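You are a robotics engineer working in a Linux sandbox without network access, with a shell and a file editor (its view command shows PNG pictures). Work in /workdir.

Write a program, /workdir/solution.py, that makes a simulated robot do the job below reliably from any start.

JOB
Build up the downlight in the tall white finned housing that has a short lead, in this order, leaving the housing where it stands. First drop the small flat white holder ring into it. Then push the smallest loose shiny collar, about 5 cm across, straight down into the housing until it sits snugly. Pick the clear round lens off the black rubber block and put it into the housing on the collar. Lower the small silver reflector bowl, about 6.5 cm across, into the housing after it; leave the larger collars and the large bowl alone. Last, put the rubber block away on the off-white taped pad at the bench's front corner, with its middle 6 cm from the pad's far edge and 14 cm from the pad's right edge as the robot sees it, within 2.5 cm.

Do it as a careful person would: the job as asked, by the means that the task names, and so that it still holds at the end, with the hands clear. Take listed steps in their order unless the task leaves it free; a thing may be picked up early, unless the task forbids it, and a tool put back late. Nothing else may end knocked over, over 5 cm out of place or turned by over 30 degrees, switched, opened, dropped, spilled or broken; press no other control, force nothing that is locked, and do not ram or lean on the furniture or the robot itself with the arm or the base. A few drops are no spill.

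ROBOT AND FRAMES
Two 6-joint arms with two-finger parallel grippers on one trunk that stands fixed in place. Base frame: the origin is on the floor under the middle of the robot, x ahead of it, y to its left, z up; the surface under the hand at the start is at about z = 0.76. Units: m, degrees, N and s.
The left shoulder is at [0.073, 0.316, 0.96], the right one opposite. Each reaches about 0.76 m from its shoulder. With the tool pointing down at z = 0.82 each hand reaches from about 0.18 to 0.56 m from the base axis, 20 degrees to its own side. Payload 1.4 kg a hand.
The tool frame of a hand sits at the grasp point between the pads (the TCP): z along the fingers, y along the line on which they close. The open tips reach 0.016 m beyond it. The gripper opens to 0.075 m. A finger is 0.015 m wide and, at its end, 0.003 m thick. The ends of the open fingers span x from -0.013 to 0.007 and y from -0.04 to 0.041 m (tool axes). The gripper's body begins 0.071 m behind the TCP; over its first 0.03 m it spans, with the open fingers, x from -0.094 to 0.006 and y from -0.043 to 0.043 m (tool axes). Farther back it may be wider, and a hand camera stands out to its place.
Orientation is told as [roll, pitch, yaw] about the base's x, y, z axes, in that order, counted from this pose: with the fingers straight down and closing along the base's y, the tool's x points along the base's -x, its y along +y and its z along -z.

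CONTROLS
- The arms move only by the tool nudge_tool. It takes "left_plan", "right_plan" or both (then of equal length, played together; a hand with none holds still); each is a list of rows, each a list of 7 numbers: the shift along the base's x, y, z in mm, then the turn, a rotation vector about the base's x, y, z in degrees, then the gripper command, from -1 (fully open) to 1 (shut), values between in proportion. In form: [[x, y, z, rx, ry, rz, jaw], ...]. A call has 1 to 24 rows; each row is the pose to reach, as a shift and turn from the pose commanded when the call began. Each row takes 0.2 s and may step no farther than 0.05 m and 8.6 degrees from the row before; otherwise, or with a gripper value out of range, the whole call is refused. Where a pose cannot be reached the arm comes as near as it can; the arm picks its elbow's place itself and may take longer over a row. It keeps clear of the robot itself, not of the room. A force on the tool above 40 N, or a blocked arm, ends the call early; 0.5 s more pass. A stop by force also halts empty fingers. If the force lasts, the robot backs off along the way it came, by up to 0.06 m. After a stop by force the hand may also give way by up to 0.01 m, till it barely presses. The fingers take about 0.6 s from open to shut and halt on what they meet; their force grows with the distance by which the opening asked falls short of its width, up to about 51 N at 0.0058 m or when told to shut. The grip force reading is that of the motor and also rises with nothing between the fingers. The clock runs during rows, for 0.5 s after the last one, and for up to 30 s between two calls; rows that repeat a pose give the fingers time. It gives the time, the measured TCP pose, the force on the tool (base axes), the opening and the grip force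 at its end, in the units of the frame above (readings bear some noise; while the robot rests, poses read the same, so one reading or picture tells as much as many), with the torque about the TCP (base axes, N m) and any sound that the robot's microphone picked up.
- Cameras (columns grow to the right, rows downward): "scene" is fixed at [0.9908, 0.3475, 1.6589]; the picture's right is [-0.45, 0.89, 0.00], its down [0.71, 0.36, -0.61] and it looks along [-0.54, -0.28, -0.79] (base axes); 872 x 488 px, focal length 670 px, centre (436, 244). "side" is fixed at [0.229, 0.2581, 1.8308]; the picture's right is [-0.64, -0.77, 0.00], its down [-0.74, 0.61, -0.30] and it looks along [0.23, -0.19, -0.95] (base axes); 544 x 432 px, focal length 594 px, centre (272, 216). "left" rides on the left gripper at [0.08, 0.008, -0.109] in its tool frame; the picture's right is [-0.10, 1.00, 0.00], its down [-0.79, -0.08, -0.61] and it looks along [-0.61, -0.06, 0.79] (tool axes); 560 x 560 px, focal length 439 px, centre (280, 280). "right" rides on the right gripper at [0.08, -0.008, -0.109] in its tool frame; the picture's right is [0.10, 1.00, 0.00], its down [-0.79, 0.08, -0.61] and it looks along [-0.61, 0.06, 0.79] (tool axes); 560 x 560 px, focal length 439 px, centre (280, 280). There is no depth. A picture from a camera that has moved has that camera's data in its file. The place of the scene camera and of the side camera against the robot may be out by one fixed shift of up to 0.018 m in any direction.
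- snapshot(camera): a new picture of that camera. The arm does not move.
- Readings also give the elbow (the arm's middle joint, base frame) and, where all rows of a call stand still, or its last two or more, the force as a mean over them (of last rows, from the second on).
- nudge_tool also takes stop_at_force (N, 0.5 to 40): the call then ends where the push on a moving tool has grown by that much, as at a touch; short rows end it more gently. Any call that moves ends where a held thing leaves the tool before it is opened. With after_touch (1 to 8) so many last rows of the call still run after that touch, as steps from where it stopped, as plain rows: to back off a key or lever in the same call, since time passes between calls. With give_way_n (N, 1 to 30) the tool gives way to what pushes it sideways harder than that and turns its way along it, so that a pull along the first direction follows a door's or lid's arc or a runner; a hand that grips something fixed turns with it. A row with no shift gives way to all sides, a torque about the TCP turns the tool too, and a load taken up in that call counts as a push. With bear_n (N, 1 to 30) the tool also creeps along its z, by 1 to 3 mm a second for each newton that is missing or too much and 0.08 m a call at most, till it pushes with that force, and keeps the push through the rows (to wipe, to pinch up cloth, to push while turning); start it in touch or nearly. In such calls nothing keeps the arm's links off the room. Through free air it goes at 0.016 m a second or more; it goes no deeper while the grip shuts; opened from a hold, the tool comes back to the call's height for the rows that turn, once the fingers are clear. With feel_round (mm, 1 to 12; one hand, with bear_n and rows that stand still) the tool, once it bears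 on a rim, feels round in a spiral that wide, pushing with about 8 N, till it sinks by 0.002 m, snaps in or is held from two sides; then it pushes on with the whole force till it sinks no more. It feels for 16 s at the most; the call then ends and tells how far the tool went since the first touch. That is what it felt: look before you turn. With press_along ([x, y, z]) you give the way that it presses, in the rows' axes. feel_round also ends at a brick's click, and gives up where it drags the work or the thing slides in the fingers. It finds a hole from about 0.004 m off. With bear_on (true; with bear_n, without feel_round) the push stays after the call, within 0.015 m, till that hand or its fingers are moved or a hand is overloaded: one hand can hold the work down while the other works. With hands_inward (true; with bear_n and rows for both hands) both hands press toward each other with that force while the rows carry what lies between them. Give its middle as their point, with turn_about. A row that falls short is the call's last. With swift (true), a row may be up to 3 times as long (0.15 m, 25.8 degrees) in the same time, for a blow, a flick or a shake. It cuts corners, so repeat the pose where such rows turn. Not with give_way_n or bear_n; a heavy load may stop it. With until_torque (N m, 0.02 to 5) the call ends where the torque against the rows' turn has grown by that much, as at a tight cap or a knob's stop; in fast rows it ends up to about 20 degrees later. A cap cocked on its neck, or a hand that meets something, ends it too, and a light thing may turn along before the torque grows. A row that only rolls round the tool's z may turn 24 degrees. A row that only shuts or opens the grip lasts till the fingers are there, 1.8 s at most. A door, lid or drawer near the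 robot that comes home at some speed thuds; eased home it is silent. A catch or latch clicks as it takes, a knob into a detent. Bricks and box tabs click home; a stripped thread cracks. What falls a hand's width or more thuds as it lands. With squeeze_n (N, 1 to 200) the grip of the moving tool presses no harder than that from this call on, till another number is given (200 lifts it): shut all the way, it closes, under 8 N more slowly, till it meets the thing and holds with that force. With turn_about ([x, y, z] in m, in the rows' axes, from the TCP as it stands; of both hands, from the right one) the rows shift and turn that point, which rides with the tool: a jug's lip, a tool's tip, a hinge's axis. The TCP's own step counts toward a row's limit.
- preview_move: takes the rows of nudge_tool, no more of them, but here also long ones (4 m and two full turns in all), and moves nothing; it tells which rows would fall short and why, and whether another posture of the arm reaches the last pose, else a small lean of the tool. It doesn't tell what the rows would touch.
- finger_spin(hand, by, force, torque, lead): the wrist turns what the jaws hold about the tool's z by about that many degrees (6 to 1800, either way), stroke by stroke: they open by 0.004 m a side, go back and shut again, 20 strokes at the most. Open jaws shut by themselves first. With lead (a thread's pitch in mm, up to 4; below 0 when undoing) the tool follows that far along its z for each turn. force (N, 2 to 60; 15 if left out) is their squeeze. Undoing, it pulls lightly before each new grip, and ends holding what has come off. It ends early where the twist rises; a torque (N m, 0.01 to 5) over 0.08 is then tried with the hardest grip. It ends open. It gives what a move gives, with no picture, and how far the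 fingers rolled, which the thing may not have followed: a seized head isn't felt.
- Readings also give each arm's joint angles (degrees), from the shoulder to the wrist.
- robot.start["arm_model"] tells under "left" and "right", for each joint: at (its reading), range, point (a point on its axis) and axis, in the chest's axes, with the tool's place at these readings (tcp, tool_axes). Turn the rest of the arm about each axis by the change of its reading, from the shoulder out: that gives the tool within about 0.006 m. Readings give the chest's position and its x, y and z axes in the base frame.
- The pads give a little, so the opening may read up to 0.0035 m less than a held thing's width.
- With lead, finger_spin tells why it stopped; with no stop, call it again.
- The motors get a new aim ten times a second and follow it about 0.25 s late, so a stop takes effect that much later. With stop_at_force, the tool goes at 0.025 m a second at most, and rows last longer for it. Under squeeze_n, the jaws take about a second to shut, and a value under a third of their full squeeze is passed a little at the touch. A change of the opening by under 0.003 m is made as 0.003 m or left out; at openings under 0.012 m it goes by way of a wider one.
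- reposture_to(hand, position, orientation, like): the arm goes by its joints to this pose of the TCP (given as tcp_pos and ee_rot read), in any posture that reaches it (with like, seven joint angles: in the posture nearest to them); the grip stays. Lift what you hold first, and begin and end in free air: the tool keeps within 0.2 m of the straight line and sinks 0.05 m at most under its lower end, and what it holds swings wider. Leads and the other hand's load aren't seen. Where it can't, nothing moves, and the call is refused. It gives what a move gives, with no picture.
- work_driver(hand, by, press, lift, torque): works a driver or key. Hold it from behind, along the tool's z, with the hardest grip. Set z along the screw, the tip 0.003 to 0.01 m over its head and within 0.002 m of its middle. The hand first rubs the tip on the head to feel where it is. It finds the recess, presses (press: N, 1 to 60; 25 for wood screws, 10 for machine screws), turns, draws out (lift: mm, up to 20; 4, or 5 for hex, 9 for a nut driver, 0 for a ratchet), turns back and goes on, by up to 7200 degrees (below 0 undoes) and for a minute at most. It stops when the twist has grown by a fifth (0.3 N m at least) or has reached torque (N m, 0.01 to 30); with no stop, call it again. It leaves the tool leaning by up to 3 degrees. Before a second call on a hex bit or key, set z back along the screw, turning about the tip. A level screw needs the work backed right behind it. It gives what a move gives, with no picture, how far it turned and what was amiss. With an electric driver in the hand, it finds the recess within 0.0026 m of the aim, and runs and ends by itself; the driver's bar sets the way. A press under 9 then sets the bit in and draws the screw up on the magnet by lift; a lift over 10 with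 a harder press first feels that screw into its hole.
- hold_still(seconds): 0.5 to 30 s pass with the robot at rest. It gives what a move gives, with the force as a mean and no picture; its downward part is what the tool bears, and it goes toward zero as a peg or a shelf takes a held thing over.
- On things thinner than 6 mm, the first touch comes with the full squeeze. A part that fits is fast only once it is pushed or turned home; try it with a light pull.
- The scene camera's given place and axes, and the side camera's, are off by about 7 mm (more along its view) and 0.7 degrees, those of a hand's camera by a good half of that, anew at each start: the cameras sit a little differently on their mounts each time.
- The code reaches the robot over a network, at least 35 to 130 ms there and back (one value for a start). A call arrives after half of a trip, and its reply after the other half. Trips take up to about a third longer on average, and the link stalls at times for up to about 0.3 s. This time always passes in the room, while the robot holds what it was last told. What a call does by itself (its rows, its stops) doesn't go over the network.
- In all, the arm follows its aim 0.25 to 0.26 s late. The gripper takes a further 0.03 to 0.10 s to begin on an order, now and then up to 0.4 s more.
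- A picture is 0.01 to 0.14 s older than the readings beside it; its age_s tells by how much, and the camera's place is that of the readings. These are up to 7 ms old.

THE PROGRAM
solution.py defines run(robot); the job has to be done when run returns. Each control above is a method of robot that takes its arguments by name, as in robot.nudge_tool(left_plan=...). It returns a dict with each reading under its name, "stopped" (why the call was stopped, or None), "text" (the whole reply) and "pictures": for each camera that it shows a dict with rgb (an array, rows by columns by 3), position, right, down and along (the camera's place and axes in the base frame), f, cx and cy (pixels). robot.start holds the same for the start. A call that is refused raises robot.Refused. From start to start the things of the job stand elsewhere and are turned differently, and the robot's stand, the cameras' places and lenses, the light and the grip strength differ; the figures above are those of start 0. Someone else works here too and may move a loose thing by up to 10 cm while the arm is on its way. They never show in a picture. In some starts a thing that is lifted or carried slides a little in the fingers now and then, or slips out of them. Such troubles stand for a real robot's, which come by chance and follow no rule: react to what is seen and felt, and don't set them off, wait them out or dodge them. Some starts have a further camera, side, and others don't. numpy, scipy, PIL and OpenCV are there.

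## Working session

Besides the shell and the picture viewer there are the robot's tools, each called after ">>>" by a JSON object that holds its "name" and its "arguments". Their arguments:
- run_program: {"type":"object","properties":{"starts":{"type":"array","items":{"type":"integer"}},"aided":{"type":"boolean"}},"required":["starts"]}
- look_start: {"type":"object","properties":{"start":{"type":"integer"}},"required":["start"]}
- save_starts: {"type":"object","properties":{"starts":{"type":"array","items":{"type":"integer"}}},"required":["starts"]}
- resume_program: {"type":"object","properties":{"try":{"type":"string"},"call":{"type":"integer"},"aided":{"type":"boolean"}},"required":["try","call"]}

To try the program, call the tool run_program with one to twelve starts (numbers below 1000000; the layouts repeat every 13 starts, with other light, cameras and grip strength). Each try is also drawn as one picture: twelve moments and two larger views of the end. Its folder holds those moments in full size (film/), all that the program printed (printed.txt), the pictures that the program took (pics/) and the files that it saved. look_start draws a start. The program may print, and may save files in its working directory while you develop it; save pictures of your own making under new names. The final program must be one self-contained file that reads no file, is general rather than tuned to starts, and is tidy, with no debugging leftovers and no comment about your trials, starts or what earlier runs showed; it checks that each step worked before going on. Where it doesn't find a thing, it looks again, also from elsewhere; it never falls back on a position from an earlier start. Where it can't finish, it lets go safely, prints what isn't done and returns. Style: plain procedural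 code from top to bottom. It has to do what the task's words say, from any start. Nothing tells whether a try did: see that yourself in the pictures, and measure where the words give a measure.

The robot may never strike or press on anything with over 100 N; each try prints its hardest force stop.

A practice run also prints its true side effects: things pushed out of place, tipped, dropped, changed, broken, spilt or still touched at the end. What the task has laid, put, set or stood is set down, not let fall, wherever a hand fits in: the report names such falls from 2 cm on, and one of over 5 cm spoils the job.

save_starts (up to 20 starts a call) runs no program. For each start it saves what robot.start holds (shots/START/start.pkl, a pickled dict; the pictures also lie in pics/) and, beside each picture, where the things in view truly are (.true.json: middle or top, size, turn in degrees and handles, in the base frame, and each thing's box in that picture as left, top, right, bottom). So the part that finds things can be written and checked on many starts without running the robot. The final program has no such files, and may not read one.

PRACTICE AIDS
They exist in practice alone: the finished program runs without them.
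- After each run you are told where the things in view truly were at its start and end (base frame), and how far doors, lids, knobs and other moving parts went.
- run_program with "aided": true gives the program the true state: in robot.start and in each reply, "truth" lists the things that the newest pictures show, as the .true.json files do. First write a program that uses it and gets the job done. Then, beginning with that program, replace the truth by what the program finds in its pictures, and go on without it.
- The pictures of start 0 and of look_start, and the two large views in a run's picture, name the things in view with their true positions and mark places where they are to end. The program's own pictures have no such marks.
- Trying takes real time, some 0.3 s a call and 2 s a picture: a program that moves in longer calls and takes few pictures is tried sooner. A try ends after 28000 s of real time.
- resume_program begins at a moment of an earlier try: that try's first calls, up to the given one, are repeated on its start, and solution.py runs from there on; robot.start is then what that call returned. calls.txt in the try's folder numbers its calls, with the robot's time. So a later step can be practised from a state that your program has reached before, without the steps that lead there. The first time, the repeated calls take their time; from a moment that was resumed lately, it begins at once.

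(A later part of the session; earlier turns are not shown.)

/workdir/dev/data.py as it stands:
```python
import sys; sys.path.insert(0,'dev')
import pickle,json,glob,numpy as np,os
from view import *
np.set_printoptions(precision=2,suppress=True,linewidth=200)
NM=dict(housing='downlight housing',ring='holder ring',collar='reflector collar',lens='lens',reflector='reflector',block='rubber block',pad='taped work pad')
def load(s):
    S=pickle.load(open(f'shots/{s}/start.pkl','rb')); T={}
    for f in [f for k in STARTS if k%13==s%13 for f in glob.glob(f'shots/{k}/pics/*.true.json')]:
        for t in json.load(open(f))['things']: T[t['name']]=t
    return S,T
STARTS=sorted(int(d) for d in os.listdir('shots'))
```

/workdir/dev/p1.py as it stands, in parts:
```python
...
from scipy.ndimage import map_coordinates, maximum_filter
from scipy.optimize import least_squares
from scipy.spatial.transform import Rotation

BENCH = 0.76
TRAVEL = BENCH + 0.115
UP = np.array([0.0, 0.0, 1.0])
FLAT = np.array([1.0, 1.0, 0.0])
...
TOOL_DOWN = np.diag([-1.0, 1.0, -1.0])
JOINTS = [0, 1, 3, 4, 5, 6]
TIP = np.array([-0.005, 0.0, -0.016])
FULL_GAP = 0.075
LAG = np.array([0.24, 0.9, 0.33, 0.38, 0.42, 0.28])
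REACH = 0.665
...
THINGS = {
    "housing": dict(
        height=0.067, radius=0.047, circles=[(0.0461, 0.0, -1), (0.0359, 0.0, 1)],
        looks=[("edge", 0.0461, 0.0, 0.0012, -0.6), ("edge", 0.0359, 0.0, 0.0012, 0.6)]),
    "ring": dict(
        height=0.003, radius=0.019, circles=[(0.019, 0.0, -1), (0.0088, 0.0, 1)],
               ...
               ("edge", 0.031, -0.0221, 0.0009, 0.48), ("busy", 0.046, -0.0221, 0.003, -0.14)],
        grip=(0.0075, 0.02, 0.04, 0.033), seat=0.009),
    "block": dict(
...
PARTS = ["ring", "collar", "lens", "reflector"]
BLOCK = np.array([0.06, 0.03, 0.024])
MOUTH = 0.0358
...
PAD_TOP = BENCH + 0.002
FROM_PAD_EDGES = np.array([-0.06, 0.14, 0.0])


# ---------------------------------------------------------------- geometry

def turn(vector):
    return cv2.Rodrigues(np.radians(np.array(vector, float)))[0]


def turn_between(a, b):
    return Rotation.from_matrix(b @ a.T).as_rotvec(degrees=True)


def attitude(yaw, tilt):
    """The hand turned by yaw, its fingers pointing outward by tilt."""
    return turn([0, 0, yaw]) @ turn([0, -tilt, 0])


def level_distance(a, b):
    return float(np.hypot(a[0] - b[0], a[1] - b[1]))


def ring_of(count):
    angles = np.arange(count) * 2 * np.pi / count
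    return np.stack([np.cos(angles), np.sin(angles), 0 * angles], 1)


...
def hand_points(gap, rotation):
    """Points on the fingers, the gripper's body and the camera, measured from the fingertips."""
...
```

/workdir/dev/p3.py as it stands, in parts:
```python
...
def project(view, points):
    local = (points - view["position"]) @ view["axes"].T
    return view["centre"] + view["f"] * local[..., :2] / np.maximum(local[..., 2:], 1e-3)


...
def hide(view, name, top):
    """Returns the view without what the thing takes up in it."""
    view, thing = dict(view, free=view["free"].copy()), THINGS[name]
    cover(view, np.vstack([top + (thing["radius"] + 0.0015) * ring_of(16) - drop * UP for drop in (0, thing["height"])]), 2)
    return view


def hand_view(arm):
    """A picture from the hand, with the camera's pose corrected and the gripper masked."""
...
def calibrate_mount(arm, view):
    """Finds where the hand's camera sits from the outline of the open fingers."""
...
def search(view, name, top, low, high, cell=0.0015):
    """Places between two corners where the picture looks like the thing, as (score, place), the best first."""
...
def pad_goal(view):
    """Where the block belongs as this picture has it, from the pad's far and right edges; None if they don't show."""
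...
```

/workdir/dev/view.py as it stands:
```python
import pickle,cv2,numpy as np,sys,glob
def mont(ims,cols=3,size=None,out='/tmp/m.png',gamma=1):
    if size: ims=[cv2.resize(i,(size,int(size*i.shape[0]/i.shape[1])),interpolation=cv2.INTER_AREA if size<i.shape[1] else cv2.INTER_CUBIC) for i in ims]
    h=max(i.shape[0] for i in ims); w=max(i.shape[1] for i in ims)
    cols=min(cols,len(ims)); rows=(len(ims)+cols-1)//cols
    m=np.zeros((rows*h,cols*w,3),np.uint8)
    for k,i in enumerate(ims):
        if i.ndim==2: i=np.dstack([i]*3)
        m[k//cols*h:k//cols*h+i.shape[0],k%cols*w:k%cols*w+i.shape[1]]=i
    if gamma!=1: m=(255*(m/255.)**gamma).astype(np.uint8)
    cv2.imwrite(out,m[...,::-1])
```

```bash
cd /workdir; cat > dev/p2.py <<'EOF'
# ---------------------------------------------------------------- the arms

def new_arm(robot, side):
    """lean: how the hand truly stands against its reading. mount: where its camera truly sits."""
    arm = dict(robot=robot, side=side, model=robot.start["arm_model"][side], reply=robot.start,
               chest=np.array(robot.start["chest position"]), lean=np.eye(3), mount=np.zeros(3), calibrated=False,
               lag=np.array([LAG, LAG]), load=None)
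    view, (position, rotation) = as_view(robot.start["pictures"][side]), read_pose(arm)
    arm.update(shoulder=arm["chest"] + arm["model"]["point"][0], aim=joint_angles(arm),
               camera=(view["axes"] @ (position - view["position"]), view["axes"] @ rotation))
    return arm


def reading(arm, name):
    return np.array(arm["reply"][arm["side"] + "_" + name], float)


def read_pose(arm):
    return reading(arm, "tcp_pos"), Rotation.from_euler("xyz", reading(arm, "ee_rot"), degrees=True).as_matrix()


def tip_pose(arm):
    position, rotation = read_pose(arm)
    rotation = arm["lean"] @ rotation
    return position + rotation @ TIP, rotation


def bearing(arm, point):
    return np.degrees(np.arctan2(point[1] - arm["shoulder"][1], point[0] - arm["shoulder"][0]))


def forward(arm, angles):
    """The TCP's position and rotation at these joint angles, and the Jacobian."""
    model = arm["model"]
    rotation, shift, axes, points = np.eye(3), arm["chest"], [], []
    for angle, j in zip(angles, JOINTS):
        axis, point = np.array(model["axis"][j]) / np.linalg.norm(model["axis"][j]), np.array(model["point"][j])
        axes.append(rotation @ axis)
        points.append(rotation @ point + shift)
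        rotation = rotation @ turn(axis * (angle - model["at"][j]))
        shift = points[-1] - rotation @ point
    position = rotation @ model["tcp"] + shift
    jacobian = np.vstack([np.cross(axes, position - np.array(points)).T, np.array(axes).T])
    return position, rotation @ np.array(model["tool_axes"]).T @ TOOL_DOWN, jacobian


def inverse(arm, tip, rotation):
    """The joint angles that come nearest to a pose of the fingertips, and whether they reach it."""
    position, rotation = tip - rotation @ TIP, arm["lean"].T @ rotation
    limits = np.array(arm["model"]["range"])[JOINTS] + [2.0, -2.0]
    limits[2, 0] = 24.0
    angles = np.array([bearing(arm, tip) * (1 if arm["side"] == "right" else -1), 40, 70, 50, 90, 0])
    for _ in range(30):
        at, facing, jacobian = forward(arm, angles)
        error = np.r_[position - at, 0.05 * np.radians(turn_between(facing, rotation))]
        jacobian[3:] *= 0.05
        free = np.ones(6, bool)
        for _ in range(2):
            step = np.zeros(6)
            step[free] = np.degrees(np.linalg.lstsq(jacobian[:, free], error, rcond=1e-4)[0])
            free &= ~((angles <= limits[:, 0]) & (step < 0) | (angles >= limits[:, 1]) & (step > 0))
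        if np.abs(step).max() < 0.002:
            break
        angles = np.clip(angles + step * min(1.0, 25 / np.abs(step).max()), *limits.T)
    return angles, np.linalg.norm(error) < 5e-5


def joint_angles(arm):
    """The joint readings, refined by the finer reading of the pose."""
    rounded = reading(arm, "joint angles")[JOINTS]
    at, facing, jacobian = forward(arm, rounded)
    position, rotation = read_pose(arm)
    error = np.r_[(position - at) / 1e-4, np.radians(turn_between(facing, rotation)) / 6e-4]
    jacobian = np.radians(jacobian) / np.repeat([1e-4, 6e-4], 3)[:, None]
    return rounded + np.linalg.solve(jacobian.T @ jacobian + np.eye(6) / 0.04 ** 2, jacobian.T @ error)


def drive(arm, aim):
    """Sets the joints' aims. A move that is stopped, by a knock or by a thing slipping out, raises RuntimeError."""
    position, rotation, _ = forward(arm, aim)
    arm["reply"] = arm["robot"].reposture_to(
        hand=arm["side"], position=position.tolist(), like=np.insert(aim, 2, 0.0).tolist(),
        orientation=Rotation.from_matrix(rotation).as_euler("xyz", degrees=True).tolist())
    arm["aim"] = joint_angles(arm) if arm["reply"]["stopped"] else aim
    if arm["reply"]["stopped"]:
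        raise RuntimeError(arm["reply"]["stopped"])


def shift_joints(arm, change):
    """Turns the joints, aiming each beyond its goal by the lag that its friction has shown so far."""
    angles = joint_angles(arm)
    way = np.sign(change) * (np.abs(change) > 0.03)
    entry = (way > 0).astype(int), np.arange(6)
    scale = np.array([1, level_distance(forward(arm, angles + change)[0], arm["shoulder"]) / 0.5, 1, 1, 1, 1])
    lag = arm["lag"][entry] * scale
    lag = np.where(np.abs(change) < 0.5, np.maximum(lag, (arm["aim"] - angles) * way - 0.5 * np.abs(change)), lag)
    drive(arm, np.where(way == 0, arm["aim"], angles + change + way * lag))
    shown = (arm["aim"] - joint_angles(arm)) * way / scale
    moved = ((joint_angles(arm) - angles) * way > 0.15) & (shown < LAG + 0.55)
    arm["lag"][entry] += 0.25 * moved * (np.maximum(shown, 0) - arm["lag"][entry])


def move(arm, tip, rotation):
    shift_joints(arm, inverse(arm, tip, rotation)[0] - joint_angles(arm))


def trim(arm, miss, within):
    """A short move by the shoulder and the wrist's pitch alone; a joint with next to nothing to do is left still."""
    position, _, jacobian = forward(arm, joint_angles(arm))
    lever = jacobian[:3] + np.cross(jacobian[3:].T, tip_pose(arm)[0] - position).T
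    joints = [0, 3] if abs(miss[2]) < 0.002 else [0, 3, 1]
    change = np.zeros(6)
    change[joints] = np.degrees(np.linalg.solve(lever[:len(joints), joints], miss[:len(joints)]))
    change *= np.abs(np.radians(change)) * np.linalg.norm(lever, axis=0) > 0.5 * within
    shift_joints(arm, change)


def settle(arm, tip, within, tries=4):
    """Trims the fingertips' place. Returns how far they stay above it, as they do when something bears them."""
    for _ in range(tries):
        miss = tip - tip_pose(arm)[0]
        if np.hypot(*miss[:2]) < within and abs(miss[2]) < 0.002:
            break
        trim(arm, miss, within)
    return tip_pose(arm)[0][2] - tip[2]


def rise(arm, height=TRAVEL):
    tip, rotation = tip_pose(arm)
    if tip[2] < height - 0.008:
        move(arm, tip * FLAT + height * UP, rotation)


def travel(arm, tip, rotation):
    """Goes to a pose by way of a height that clears everything on the bench."""
    rise(arm)
    start, facing = tip_pose(arm)
    end, swing = tip * FLAT + max(tip[2], TRAVEL) * UP, turn_between(facing, rotation)
    legs = int(max(np.linalg.norm(end - start) / (0.08 if arm["load"] else 0.16), np.linalg.norm(swing) / 60)) + 1
    for share in np.arange(1, legs + 1) / legs:
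        move(arm, start + share * (end - start), turn(share * swing) @ facing)
    if tip[2] < TRAVEL:
        move(arm, tip, rotation)


def rest(arm, shoulder):
    """Folds the arm up over its shoulder, clear of the work and of the cameras' view of it."""
    rise(arm, TRAVEL + 0.03)
    drive(arm, np.array([shoulder, -28, 100, 85, 90, 0]))


def set_gap(arm, gap, **options):
    jaw = float(np.clip(1 - 2 * gap / FULL_GAP, -1, 1))
    arm["reply"] = arm["robot"].nudge_tool(**{arm["side"] + "_plan": [[0] * 6 + [jaw]] * 4}, **options)


def least_tilt(arm, point, least=23):
    """How far the fingers must point outward to work at a point. At 23 degrees their wedge stands symmetric."""
    yaw = bearing(arm, point)
    beyond = point + turn([0, 0, yaw]) @ [0.004, 0, 0.04]
    return next((tilt for tilt in range(least, 48, 2) if inverse(arm, beyond, attitude(yaw, tilt))[1]), 48)


def look_at(arm, point, into=False):
    """Brings a point into the hand camera's view; into rolls the camera round to look straight down a bore."""
    roll, sight = (108, [0.001, 0.067, -0.073]) if into else (0, [0.03, 0.0, -0.15])
    for tilt in range(12 if into else 0, 50, 3):
        rotation = attitude(bearing(arm, point), tilt) @ turn([0, 0, roll])
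        if inverse(arm, point - rotation @ sight, rotation)[1]:
            break
    travel(arm, point - rotation @ sight, rotation)


EOF
cat > dev/p4.py <<'EOF'
# ---------------------------------------------------------------- finding things

def fixed_views(site):
    """New pictures from the fixed cameras, shifted to agree with what the hand has measured."""
    views = {}
    for camera, shift in site["shifts"].items():
        views[camera] = as_view(site["robot"].snapshot(camera=camera)["pictures"][camera])
        views[camera]["position"] += shift
    return views


def levels(name):
    """The heights at which the top of a loose thing can be."""
    top = BENCH + THINGS[name]["height"]
    return [top + BLOCK[2], top] if name == "lens" else [top]


def survey(site, views):
    """Lists where each thing still on the bench may be, the likeliest place first, and notes the clear cases."""
    places, taken = {}, []
    for name in site["loose"]:
        hits = [hit for view in views for top in levels(name) for hit in search(view, name, top, *WORK_AREA)]
        places[name] = []
        for score, place in sorted(hits, key=lambda hit: -hit[0]):
            near = min(level_distance(place, site[side]["shoulder"]) for side in site["hands"][name]) < REACH
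            if near and all(level_distance(place, other) > 0.035 for other in places[name] + taken):
                if score > 0.8 and not places[name]:
                    site["places"][name] = place
                    taken.append(place)
                places[name].append(place)
    return places


def confirm(arm, view, name, guess, span, level=True):
    """Measures a standing thing from the hand. As it stands level, its seeming tilt tells how the hand leans."""
    found = measure(view, name, guess, span, tilt=4.0 if level else 1.5)
    correction = turn(-found["tilt"])
    found["top"] = view["tcp"] + correction @ (found["top"] - view["tcp"])
    if found["quality"] < 0.55 or min(abs(found["top"][2] - top) for top in levels(name)) > 0.028:
        return None
    if level:
        arm["lean"] = correction @ arm["lean"]
    return found


def bench_view(arm):
    """The hand's picture without what it holds."""
    view = hand_view(arm)
    if not arm["calibrated"] and view["gap"] > 0.05 and not arm["load"]:
        arm["calibrated"] = calibrate_mount(arm, view)
        view = hand_view(arm) if arm["calibrated"] else view
    return hide(view, arm["load"]["name"], tip_pose(arm)[0] + arm["load"]["offset"]) if arm["load"] else view


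def locate(arm, site, name):
    """Finds a thing on the bench, moving the hand to one outlook after another till it shows. None if it doesn't."""
    for outlook in OUTLOOKS:
        if outlook:
            look_at(arm, arm["shoulder"] * FLAT + turn([0, 0, outlook[0] * arm["inward"]]) @ [outlook[1], 0, BENCH + 0.1])
        views = list(fixed_views(site).values()) + ([bench_view(arm)] if outlook else [])
        for place in survey(site, views)[name][:2]:
            if level_distance(place, arm["shoulder"]) > REACH:
                continue
            look_at(arm, place)
            view = bench_view(arm)
            hits = sorted((hit for top in levels(name) for hit in search(view, name, top, place[:2] - 0.17, place[:2] + 0.17)),
                          key=lambda hit: -hit[0])
            for guess, span in [(near, 0.006) for _, near in hits[:2]] + [(place, 0.035)]:
                found = confirm(arm, view, name, guess, span, level=name == "housing")
                if found:
                    site["places"][name] = found["top"]
                    return found
    return None


def register(site, housing):
    """Shifts the fixed cameras so that they see the housing where the hand has measured it."""
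    for camera, view in fixed_views(site).items():
        hits = search(view, "housing", levels("housing")[0], housing[:2] - 0.11, housing[:2] + 0.11)
        if hits and level_distance(hits[0][1], housing) < 0.05:
            site["shifts"][camera] = site["shifts"][camera] + (housing - hits[0][1]) * FLAT


# ---------------------------------------------------------------- picking up and setting down

def grip_attitude(arm, site, name, top, yaw, tilt, swings):
    """The attitude nearest to the wished one that the arm reaches and that keeps the hand off the other things."""
    depth, gap = THINGS[name]["grip"][:2]
    others = [(site["places"][other], THINGS[other]["radius"]) for other in site["loose"]
              if other != name and other in site["places"]]
    options = []
    for swing in swings:
        for change in (0, -6, 6, -12, 12, 18):
            rotation = attitude(yaw + swing, tilt + change)
            points = top - depth * UP + hand_points(gap, rotation)
            room = min([np.maximum(np.hypot(*(points - place).T[:2]) - radius, points[:, 2] - place[2] - 0.008).min()
                        for place, radius in others] + [1.0])
            options.append((abs(swing) / 30 + abs(change) / 4 + max(0, 0.012 - room) * 800, rotation))
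    for _, rotation in sorted(options, key=lambda option: option[0]):
        if inverse(arm, top + 0.036 * UP, rotation)[1] and inverse(arm, top - depth * UP, rotation)[1]:
            return rotation
    raise RuntimeError(f"the {name} is out of reach")


def holds(arm, name):
    return abs(reading(arm, "finger_gap") - THINGS[name]["grip"][3]) < 0.0033


def see_load(arm, view):
    """Measures how the held thing sits in the fingers. Returns its tilt."""
    load, tip = arm["load"], tip_pose(arm)[0]
    found = measure(view, load["name"], tip + load["offset"], 0.008, depth=0.008, tilt=6.0)
    if not holds(arm, load["name"]):
        raise RuntimeError(f"the {load['name']} is no longer in the fingers")
    if found["quality"] < 0.45:
        raise RuntimeError(f"the {load['name']} sits badly in the fingers")
    load["offset"] = found["top"] - tip
    return found["tilt"]


def take(arm, site, name, found, tilt):
    """Picks a thing up, looking at it anew at each stage of the way down, and checks that it came along."""
    depth, entry, squeeze, _ = THINGS[name]["grip"]
    top, yaw, swings = found["top"], bearing(arm, found["top"]), (0, 20, -20, 40, -40, 65, -65, 90, -90)
    tilt = max(tilt, least_tilt(arm, top))
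    if name == "block" or name == "lens" and top[2] > BENCH + BLOCK[2] / 2 + 0.003:
        if name == "lens":
            found = measure(hide(bench_view(arm), "lens", top), "block", top - 0.003 * UP, 0.003, depth=0.004, tilt=1.0)
        yaw, swings = yaw + (found["yaw"] - yaw + 90) % 180 - 90, (0, 12, -12)
    rotation = grip_attitude(arm, site, name, top, yaw, tilt, swings)
    set_gap(arm, max(entry, 0.052))
    travel(arm, top + 0.036 * UP, rotation)
    for height, span in ((0.011, 0.025), (-depth, 0.008)):
        found = confirm(arm, bench_view(arm), name, top, span)
        if not found or not arm["calibrated"]:
            raise RuntimeError(f"the {name} is not to be seen under the hand")
        top = found["top"]
        if entry < 0.052 and height > 0:
            set_gap(arm, entry)
        move(arm, top + height * UP, rotation)
        settle(arm, top + height * UP, 0.002, tries=3)
    set_gap(arm, squeeze, squeeze_n=15)
    if not holds(arm, name):
        set_gap(arm, entry)
        raise RuntimeError(f"the fingers missed the {name}")
    arm["load"] = dict(name=name, offset=top - tip_pose(arm)[0], origin=top, rotation=rotation)
    move(arm, tip_pose(arm)[0] + 0.02 * UP, rotation)
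    see_load(arm, hand_view(arm))


def lower_till_borne(arm, tip, rotation):
    """Goes down to where the load should touch and on in small steps till it does, then takes the push off."""
    move(arm, tip + 0.005 * UP, rotation)
    settle(arm, tip + 0.005 * UP, 0.002, tries=2)
    for beyond in np.arange(0.006, 0.03, 0.005):
        trim(arm, tip - beyond * UP - tip_pose(arm)[0], 0.003)
        if tip_pose(arm)[0][2] - tip[2] + beyond > 0.006:
            break
    drive(arm, joint_angles(arm))


def release(arm, gap):
    set_gap(arm, gap)
    arm["load"] = None


def set_down(arm, top, rotation):
    tip = top - arm["load"]["offset"][2] * UP
    travel(arm, tip + 0.03 * UP, rotation)
    see_load(arm, hand_view(arm))
    lower_till_borne(arm, top - arm["load"]["offset"], rotation)
    release(arm, THINGS[arm["load"]["name"]]["grip"][1])
    rise(arm)


def let_go(arm):
    """Frees the hand after a mishap: what it still holds goes back to where it was taken from."""
    load = arm["load"]
    try:
        if load and abs(reading(arm, "finger_gap") - THINGS[load["name"]]["grip"][2]) > 0.0015:
            tip = load["origin"] - load["offset"]
            if level_distance(tip, tip_pose(arm)[0]) > 0.012:
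                travel(arm, tip + 0.02 * UP, load["rotation"])
            lower_till_borne(arm, tip, load["rotation"])
            release(arm, THINGS[load["name"]]["grip"][1])
    except (RuntimeError, arm["robot"].Refused) as trouble:
        print("while setting it back:", trouble)
    arm["load"] = None
    rise(arm)
    set_gap(arm, FULL_GAP)


# ---------------------------------------------------------------- the housing

def depth_that_fits(gap, rotation):
    """How far under the rim the fingertips can go before the widening fingers touch the mouth."""
    points = hand_points(gap, rotation)
    return points[np.hypot(*points.T[:2]) > MOUTH - 0.0005, 2].min()


def line_up(arm, site, rotation):
    """Brings the held part level and centred just over the housing's mouth. Returns the rim's middle and the attitude."""
    load, rim = arm["load"], site["places"]["housing"]
    height = THINGS[load["name"]]["height"]
    travel(arm, rim + (height + 0.018) * UP - load["offset"], rotation)
    for _ in range(7):
        view = hand_view(arm)
        tilt = see_load(arm, view)
        found = confirm(arm, hide(view, load["name"], tip_pose(arm)[0] + load["offset"]), "housing", rim, 0.02)
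        if not found:
            found = locate(arm, site, "housing")
            if not found:
                raise RuntimeError("the housing is not to be seen")
            rim = found["top"]
            rotation = attitude(bearing(arm, rim), least_tilt(arm, rim, load["tilt"]))
            travel(arm, rim + (height + 0.018) * UP - load["offset"], rotation)
            continue
        rim = site["places"]["housing"] = found["top"]
        load["offset"] = turn(-found["tilt"]) @ load["offset"]
        tip, facing = tip_pose(arm)
        wanted, askew = rim + (height + 0.005) * UP - load["offset"], tilt - found["tilt"]
        if np.linalg.norm(askew) > 4 and inverse(arm, wanted + 0.01 * UP, turn(-askew) @ facing)[1]:
            rotation, load["offset"] = turn(-askew) @ facing, turn(-askew) @ load["offset"]
            move(arm, rim + (height + 0.01) * UP - load["offset"], rotation)
        elif np.linalg.norm(askew) > (14 if height < 0.01 else 8):
            raise RuntimeError(f"the {load['name']} hangs askew")
        elif np.linalg.norm(wanted - tip) > 0.006:
            move(arm, wanted, rotation)
            settle(arm, wanted, 0.0008)
        elif level_distance(wanted, tip) > 0.0012:
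            settle(arm, wanted, 0.0007)
        else:
            return rim, facing
    raise RuntimeError(f"the {load['name']} would not line up with the housing")


def put_in(arm, site, name):
    """Takes the held part down into the housing, to its seat or as far as the fingers fit, and lets it go there."""
    load, rim, thing = arm["load"], site["places"]["housing"], THINGS[name]
    rotation = attitude(bearing(arm, rim), least_tilt(arm, rim, load["tilt"]))
    opening = thing["grip"][1] if name == "reflector" else float(reading(arm, "finger_gap")) + 0.005
    for _ in range(4):
        rim, rotation = line_up(arm, site, rotation)
        mouth = rim + thing["height"] * UP - load["offset"]
        seat = rim - thing["seat"] * UP - load["offset"]
        end = seat * FLAT + max(seat[2], rim[2] - depth_that_fits(opening, rotation)) * UP
        trim(arm, mouth - 0.008 * UP - tip_pose(arm)[0], 0.0016)
        if settle(arm, mouth - 0.008 * UP, 0.002, tries=2) > 0.005:
            continue
        if name == "reflector":
            lower_till_borne(arm, end, rotation)
        else:
            move(arm, end + 0.001 * UP, rotation)
            settle(arm, end, 0.0015, tries=3)
        if tip_pose(arm)[0][2] - end[2] < 0.008:
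            release(arm, opening)
            move(arm, end * FLAT + (rim[2] + 0.015) * UP, rotation)
            return rotation
    raise RuntimeError(f"the {name} would not go into the housing")


def press_collar(arm, site):
    """Pushes the collar straight down with the shut fingertips, harder if it is not home at once."""
    rim = site["places"]["housing"]
    rotation = attitude(bearing(arm, rim), least_tilt(arm, rim))
    travel(arm, rim + 0.035 * UP, rotation)
    found = confirm(arm, hand_view(arm), "housing", rim, 0.02)
    if not found:
        raise RuntimeError("the housing is not to be seen under the hand")
    rim = site["places"]["housing"] = found["top"]
    home = rim - THINGS["collar"]["seat"] * UP
    set_gap(arm, 0.0)
    move(arm, home + 0.006 * UP, rotation)
    settle(arm, home + 0.006 * UP, 0.002, tries=2)
    for force in (15, 30):
        arm["reply"] = arm["robot"].nudge_tool(**{arm["side"] + "_plan": [[0] * 6 + [1]] * 18}, bear_n=force,
                                               press_along=[0, 0, -1])
        if tip_pose(arm)[0][2] < home[2] + 0.002:
            break
    arm["aim"] = joint_angles(arm)
    move(arm, rim + 0.015 * UP, rotation)


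def lies_in_housing(arm, site, name):
    """Looks down into the housing: is the part there, level and at the depth of its seat?"""
    for _ in range(2):
        look_at(arm, site["places"]["housing"], into=True)
        view = hand_view(arm)
        housing = measure(view, "housing", site["places"]["housing"], 0.035)
        if housing["quality"] > 0.5:
            break
        if not locate(arm, site, "housing"):
            return False
    axis = turn(housing["tilt"]) @ UP
    mouth = np.zeros_like(view["free"])
    cv2.fillConvexPoly(mouth, project(view, housing["top"] + MOUTH * ring_of(36)).astype(np.int32), 1)
    view["free"] &= mouth
    seat = housing["top"] - THINGS[name]["seat"] * axis
    part = measure(view, name, seat, 0.009, depth=0.004)
    return part["quality"] > 0.4 and abs((part["top"] - seat) @ axis) < 0.007


def build_in(arm, site, name):
    """Gets one part into the housing, starting over after a miss or a slip. Returns whether it lies there."""
    for _ in range(TRIES):
        carried = False
        try:
            found = locate(arm, site, name)
            if not found:
                return False
            tilt = max(least_tilt(arm, site["places"]["housing"]), least_tilt(arm, found["top"]))
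            take(arm, site, name, found, tilt)
            arm["load"]["tilt"], carried = tilt, True
            site["places"].pop(name)
            put_in(arm, site, name)
            if name == "collar":
                press_collar(arm, site)
        except (RuntimeError, arm["robot"].Refused) as trouble:
            print(f"{name}: {trouble}")
            let_go(arm)
        if carried and lies_in_housing(arm, site, name):
            site["loose"].remove(name)
            return True
    return False


# ---------------------------------------------------------------- the block

def block_and_goal(site, views):
    """The block's place and its goal on the pad, as the mean over the pictures that show both."""
    pairs = []
    for view in views:
        goal = pad_goal(view)
        hits = [measure(view, "block", place, 0.008, depth=0.0, tilt=0.01)
                for _, place in search(view, "block", levels("block")[0], *WORK_AREA)[:3]]
        hits = [hit["top"] for hit in hits if hit["quality"] > 0.7]
        if hits and goal is not None:
            pairs.append((hits[0], goal))
    return np.mean(pairs, 0) if pairs else None


def put_block_away(site):
    """Carries the block to the pad, measures where it has come to lie and moves it again till that is right."""
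    left, right = site["left"], site["right"]
    site["loose"].append("block")
    rest(left, -30)
    for _ in range(TRIES):
        pair = block_and_goal(site, fixed_views(site).values())
        if pair is None:
            return False
        block, goal = pair
        if level_distance(block, goal) < 0.011:
            return True
        arm = left if least_tilt(left, goal) < 42 else right
        shoulder = -30 if arm is left else 40
        try:
            if arm is right and joint_angles(arm)[0] < 20:
                rest(arm, joint_angles(arm)[0])
                rest(arm, shoulder)
            found = locate(arm, site, "block")
            if not found:
                return False
            tilt = max(least_tilt(arm, goal), least_tilt(arm, found["top"]))
            take(arm, site, "block", found, tilt)
            origin = arm["load"]["origin"]
            shift = origin - block if level_distance(origin, block) < 0.03 else (origin - block) * UP
            set_down(arm, goal + shift + BLOCK[2] * UP, attitude(bearing(arm, goal), tilt))
        except (RuntimeError, arm["robot"].Refused) as trouble:
            print(f"block: {trouble}")
            let_go(arm)
        rest(arm, shoulder)
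    return False


# ---------------------------------------------------------------- the job

def run(robot):
    left, right = new_arm(robot, "left"), new_arm(robot, "right")
    left["inward"], right["inward"] = -1, 1
    site = dict(robot=robot, left=left, right=right, places={}, loose=["housing", "ring", "reflector", "lens", "collar"],
                hands={name: ["left", "right"] if name == "block" else ["left"] for name in THINGS},
                shifts={camera: np.zeros(3) for camera in ("scene", "side") if camera in robot.start["pictures"]})
    to_do = PARTS + ["block"]
    try:
        if tip_pose(right)[0][1] > -0.25:
            rest(right, joint_angles(right)[0])
        housing = locate(left, site, "housing")
        if housing:
            register(site, housing["top"])
            while to_do and (put_block_away(site) if to_do[0] == "block" else build_in(left, site, to_do[0])):
                to_do.pop(0)
    except (RuntimeError, robot.Refused) as trouble:
        print("stopped:", trouble)
    if to_do:
        for arm in (left, right):
            if arm["load"] or arm is left:
                let_go(arm)
        print("not done:", ", ".join(to_do))
    else:
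        print("done")
EOF
python3 - <<'EOF'
s=open('/workdir/dev/p1.py').read()
s=s.replace('''FROM_PAD_EDGES = np.array([-0.06, 0.14, 0.0])
''','''FROM_PAD_EDGES = np.array([-0.06, 0.14, 0.0])

TRIES = 6
WORK_AREA = np.array([0.17, -0.42]), np.array([0.8, 0.7])
# Where the hand looks next when a thing isn't found: bearing from its shoulder toward the other arm, and distance.
OUTLOOKS = [None, (-15, 0.5), (15, 0.55), (35, 0.55), (30, 0.38), (-5, 0.38), (-40, 0.45), (0, 0.66), (25, 0.66)]
''').replace('grip=(0.0075, 0.02, 0.04, 0.033)','grip=(0.0075, 0.02, 0.038, 0.0332)').replace('from scipy.optimize import least_squares\n','')
open('/workdir/dev/p1.py','w').write(s)
EOF
cat > dev/hooks.py <<'EOF'


# ======== development hooks
import pickle, time as _time, traceback
np.set_printoptions(precision=1,suppress=True,linewidth=200)
LOG=[]; _R={}
NM=dict(housing='downlight housing',ring='holder ring',collar='reflector collar',lens='lens',reflector='reflector',block='rubber block')
_as_view=as_view
def as_view(picture):
    v=_as_view(picture); v['jpg']=cv2.imencode('.png',np.asarray(picture['rgb'],'u1'))[1]; v['id']=_R['n']=_R.get('n',0)+1; return v
_measure=measure
def measure(view,name,guess,span,depth=.016,tilt=3.):
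    f=_measure(view,name,guess,span,depth,tilt)
    import sys; who=sys._getframe(1).f_code.co_name
    rel=(f['top']-view['tcp'])*1e3 if 'tcp' in view else ''
    print(f'   [{len(LOG)}] {who} {name}',f['top']*1e3,'d',(f['top']-guess)*1e3,'tilt',f['tilt'][:2],'yaw %.0f'%f['yaw'] if name=='block' else '','q %.2f'%f['quality'])
    LOG.append(dict(tag=who+' '+name,name=name,found=dict(f),args=(guess,span,depth,tilt),view={k:(np.packbits(v) if k=='free' else v) for k,v in view.items() if k!='grey'}))
    return f
def _wrap(fn,after=None):
    f=globals()[fn]
    def g(*a,**k):
        arm=a[0] if 'side' in a[0] else a[0]['left']
        print(f"> {fn} {[x for x in a[1:] if isinstance(x,(str,int,float))]} t={arm['reply']['time']} call={_R['calls']}")
        try: r=f(*a,**k)
        except Exception as e:
            print('< raised',fn,repr(e)); raise
        if after: after(arm,a,r)
        return r
    globals()[fn]=g
def _tip(arm,a,r): print('<  tip',tip_pose(arm)[0]*1e3,'gap',reading(arm,'finger_gap')*1e3,'F',reading(arm,'wrist_force'),r if isinstance(r,(bool,np.bool_)) else '')
for _f in ('locate','take','put_in','let_go','set_down','build_in','put_block_away','line_up'): _wrap(_f)
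for _f in ('press_collar','lies_in_housing','lower_till_borne','calibrate_mount'): _wrap(_f,_tip)
_release=release
def release(arm,gap):
    load=arm['load']; print('  release',load['name'],'top',(tip_pose(arm)[0]+load['offset'])*1e3,'off',load['offset']*1e3); _truth(arm,load['name']); _release(arm,gap); _truth(arm,load['name'])
def _truth(arm,n):
    if 'truth' in arm['reply'] and _R.get('truth',True):
        T={x['name']:x for x in arm['robot'].snapshot(camera=arm['side'])['truth']}
        for k in (n,'housing'):
            t=T.get(NM[k]); print('  TRUE',k,t and (t['centre'],t.get('tilt'),t.get('foot_top_z')))
_bg=block_and_goal
def block_and_goal(site,views):
    r=_bg(site,views); print('  block/goal',None if r is None else (r*1e3).ravel()); return r
class _Count:
    def __init__(s,r): s.r=r
    def __getattr__(s,k):
        a=getattr(s.r,k)
        if k in ('start','Refused'): return a
        def g(**kw):
            _R['calls']+=1; _R['pics']+=k=='snapshot'; o=a(**kw)
            if kw.get('bear_n'): print('  bear',o['left_tcp_pos'],o['left_wrist_force'],o['stopped'])
            return o
        return g
_run=run
def run(robot):
    _R.update(calls=0,pics=0); t=_time.time()
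    try: _run(_Count(robot))
    finally:
        pickle.dump(LOG,open('log.pkl','wb'))
        print('\n'*0+'calls',_R['calls'],'pics',_R['pics'],'real %.0f s'%(_time.time()-t),'cpu %.0f'%_time.process_time())
EOF
cat > dev/mk.sh <<'EOF'
cd /workdir; cat dev/p1.py dev/p2.py dev/p3.py dev/p4.py > dev/full.py; cat dev/full.py dev/hooks.py "$@" > solution.py; python3 -m py_compile solution.py
EOF
sh dev/mk.sh; python3 -c "
import sys,time; sys.path.insert(0,'dev')
from data import *
from full import *
class R: start=load(1)[0]
for side in ('left','right'):
  a=new_arm(R,side); t=time.time()
  print(inverse(a,*tip_pose(a)),joint_angles(a),time.time()-t)
a=new_arm(R,'left')
print([least_tilt(a,np.array([.06+r,.3,.827])) for r in (.4,.5,.55,.58,.606,.63,.65)],[least_tilt(a,np.array([.06+r,.3,.763])) for r in (.55,.58,.6,.634,.66,.674)])
for g in (.0415,.056,.0485,.02): print(g,[round(depth_that_fits(g,attitude(0,t))*1e3,1) for t in (23,29,35,41)])
"
```

```text
(array([-44.79,   4.01,  91.68,  84.02,  90.  , -44.69]), np.True_) [-44.77   4.04  91.64  84.06  90.04 -44.64] 0.0033178329467773438
(array([43.59, 16.15, 76.91, 86.  , 89.57, 43.51]), np.False_) [43.61 16.75 76.18 86.72 89.62 43.5 ] 0.0027701854705810547
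[23, 23, 23, 29, 33, 39, 43] [23, 25, 29, 37, 43, 47]
0.0415 [np.float64(29.6), np.float64(26.1), np.float64(22.6), np.float64(13.4)]
0.056 [np.float64(15.8), np.float64(13.9), np.float64(12.0), np.float64(10.0)]
0.0485 [np.float64(24.1), np.float64(20.9), np.float64(18.5), np.float64(13.4)]
0.02 [np.float64(43.4), np.float64(37.5), np.float64(29.1), np.float64(13.4)]
```

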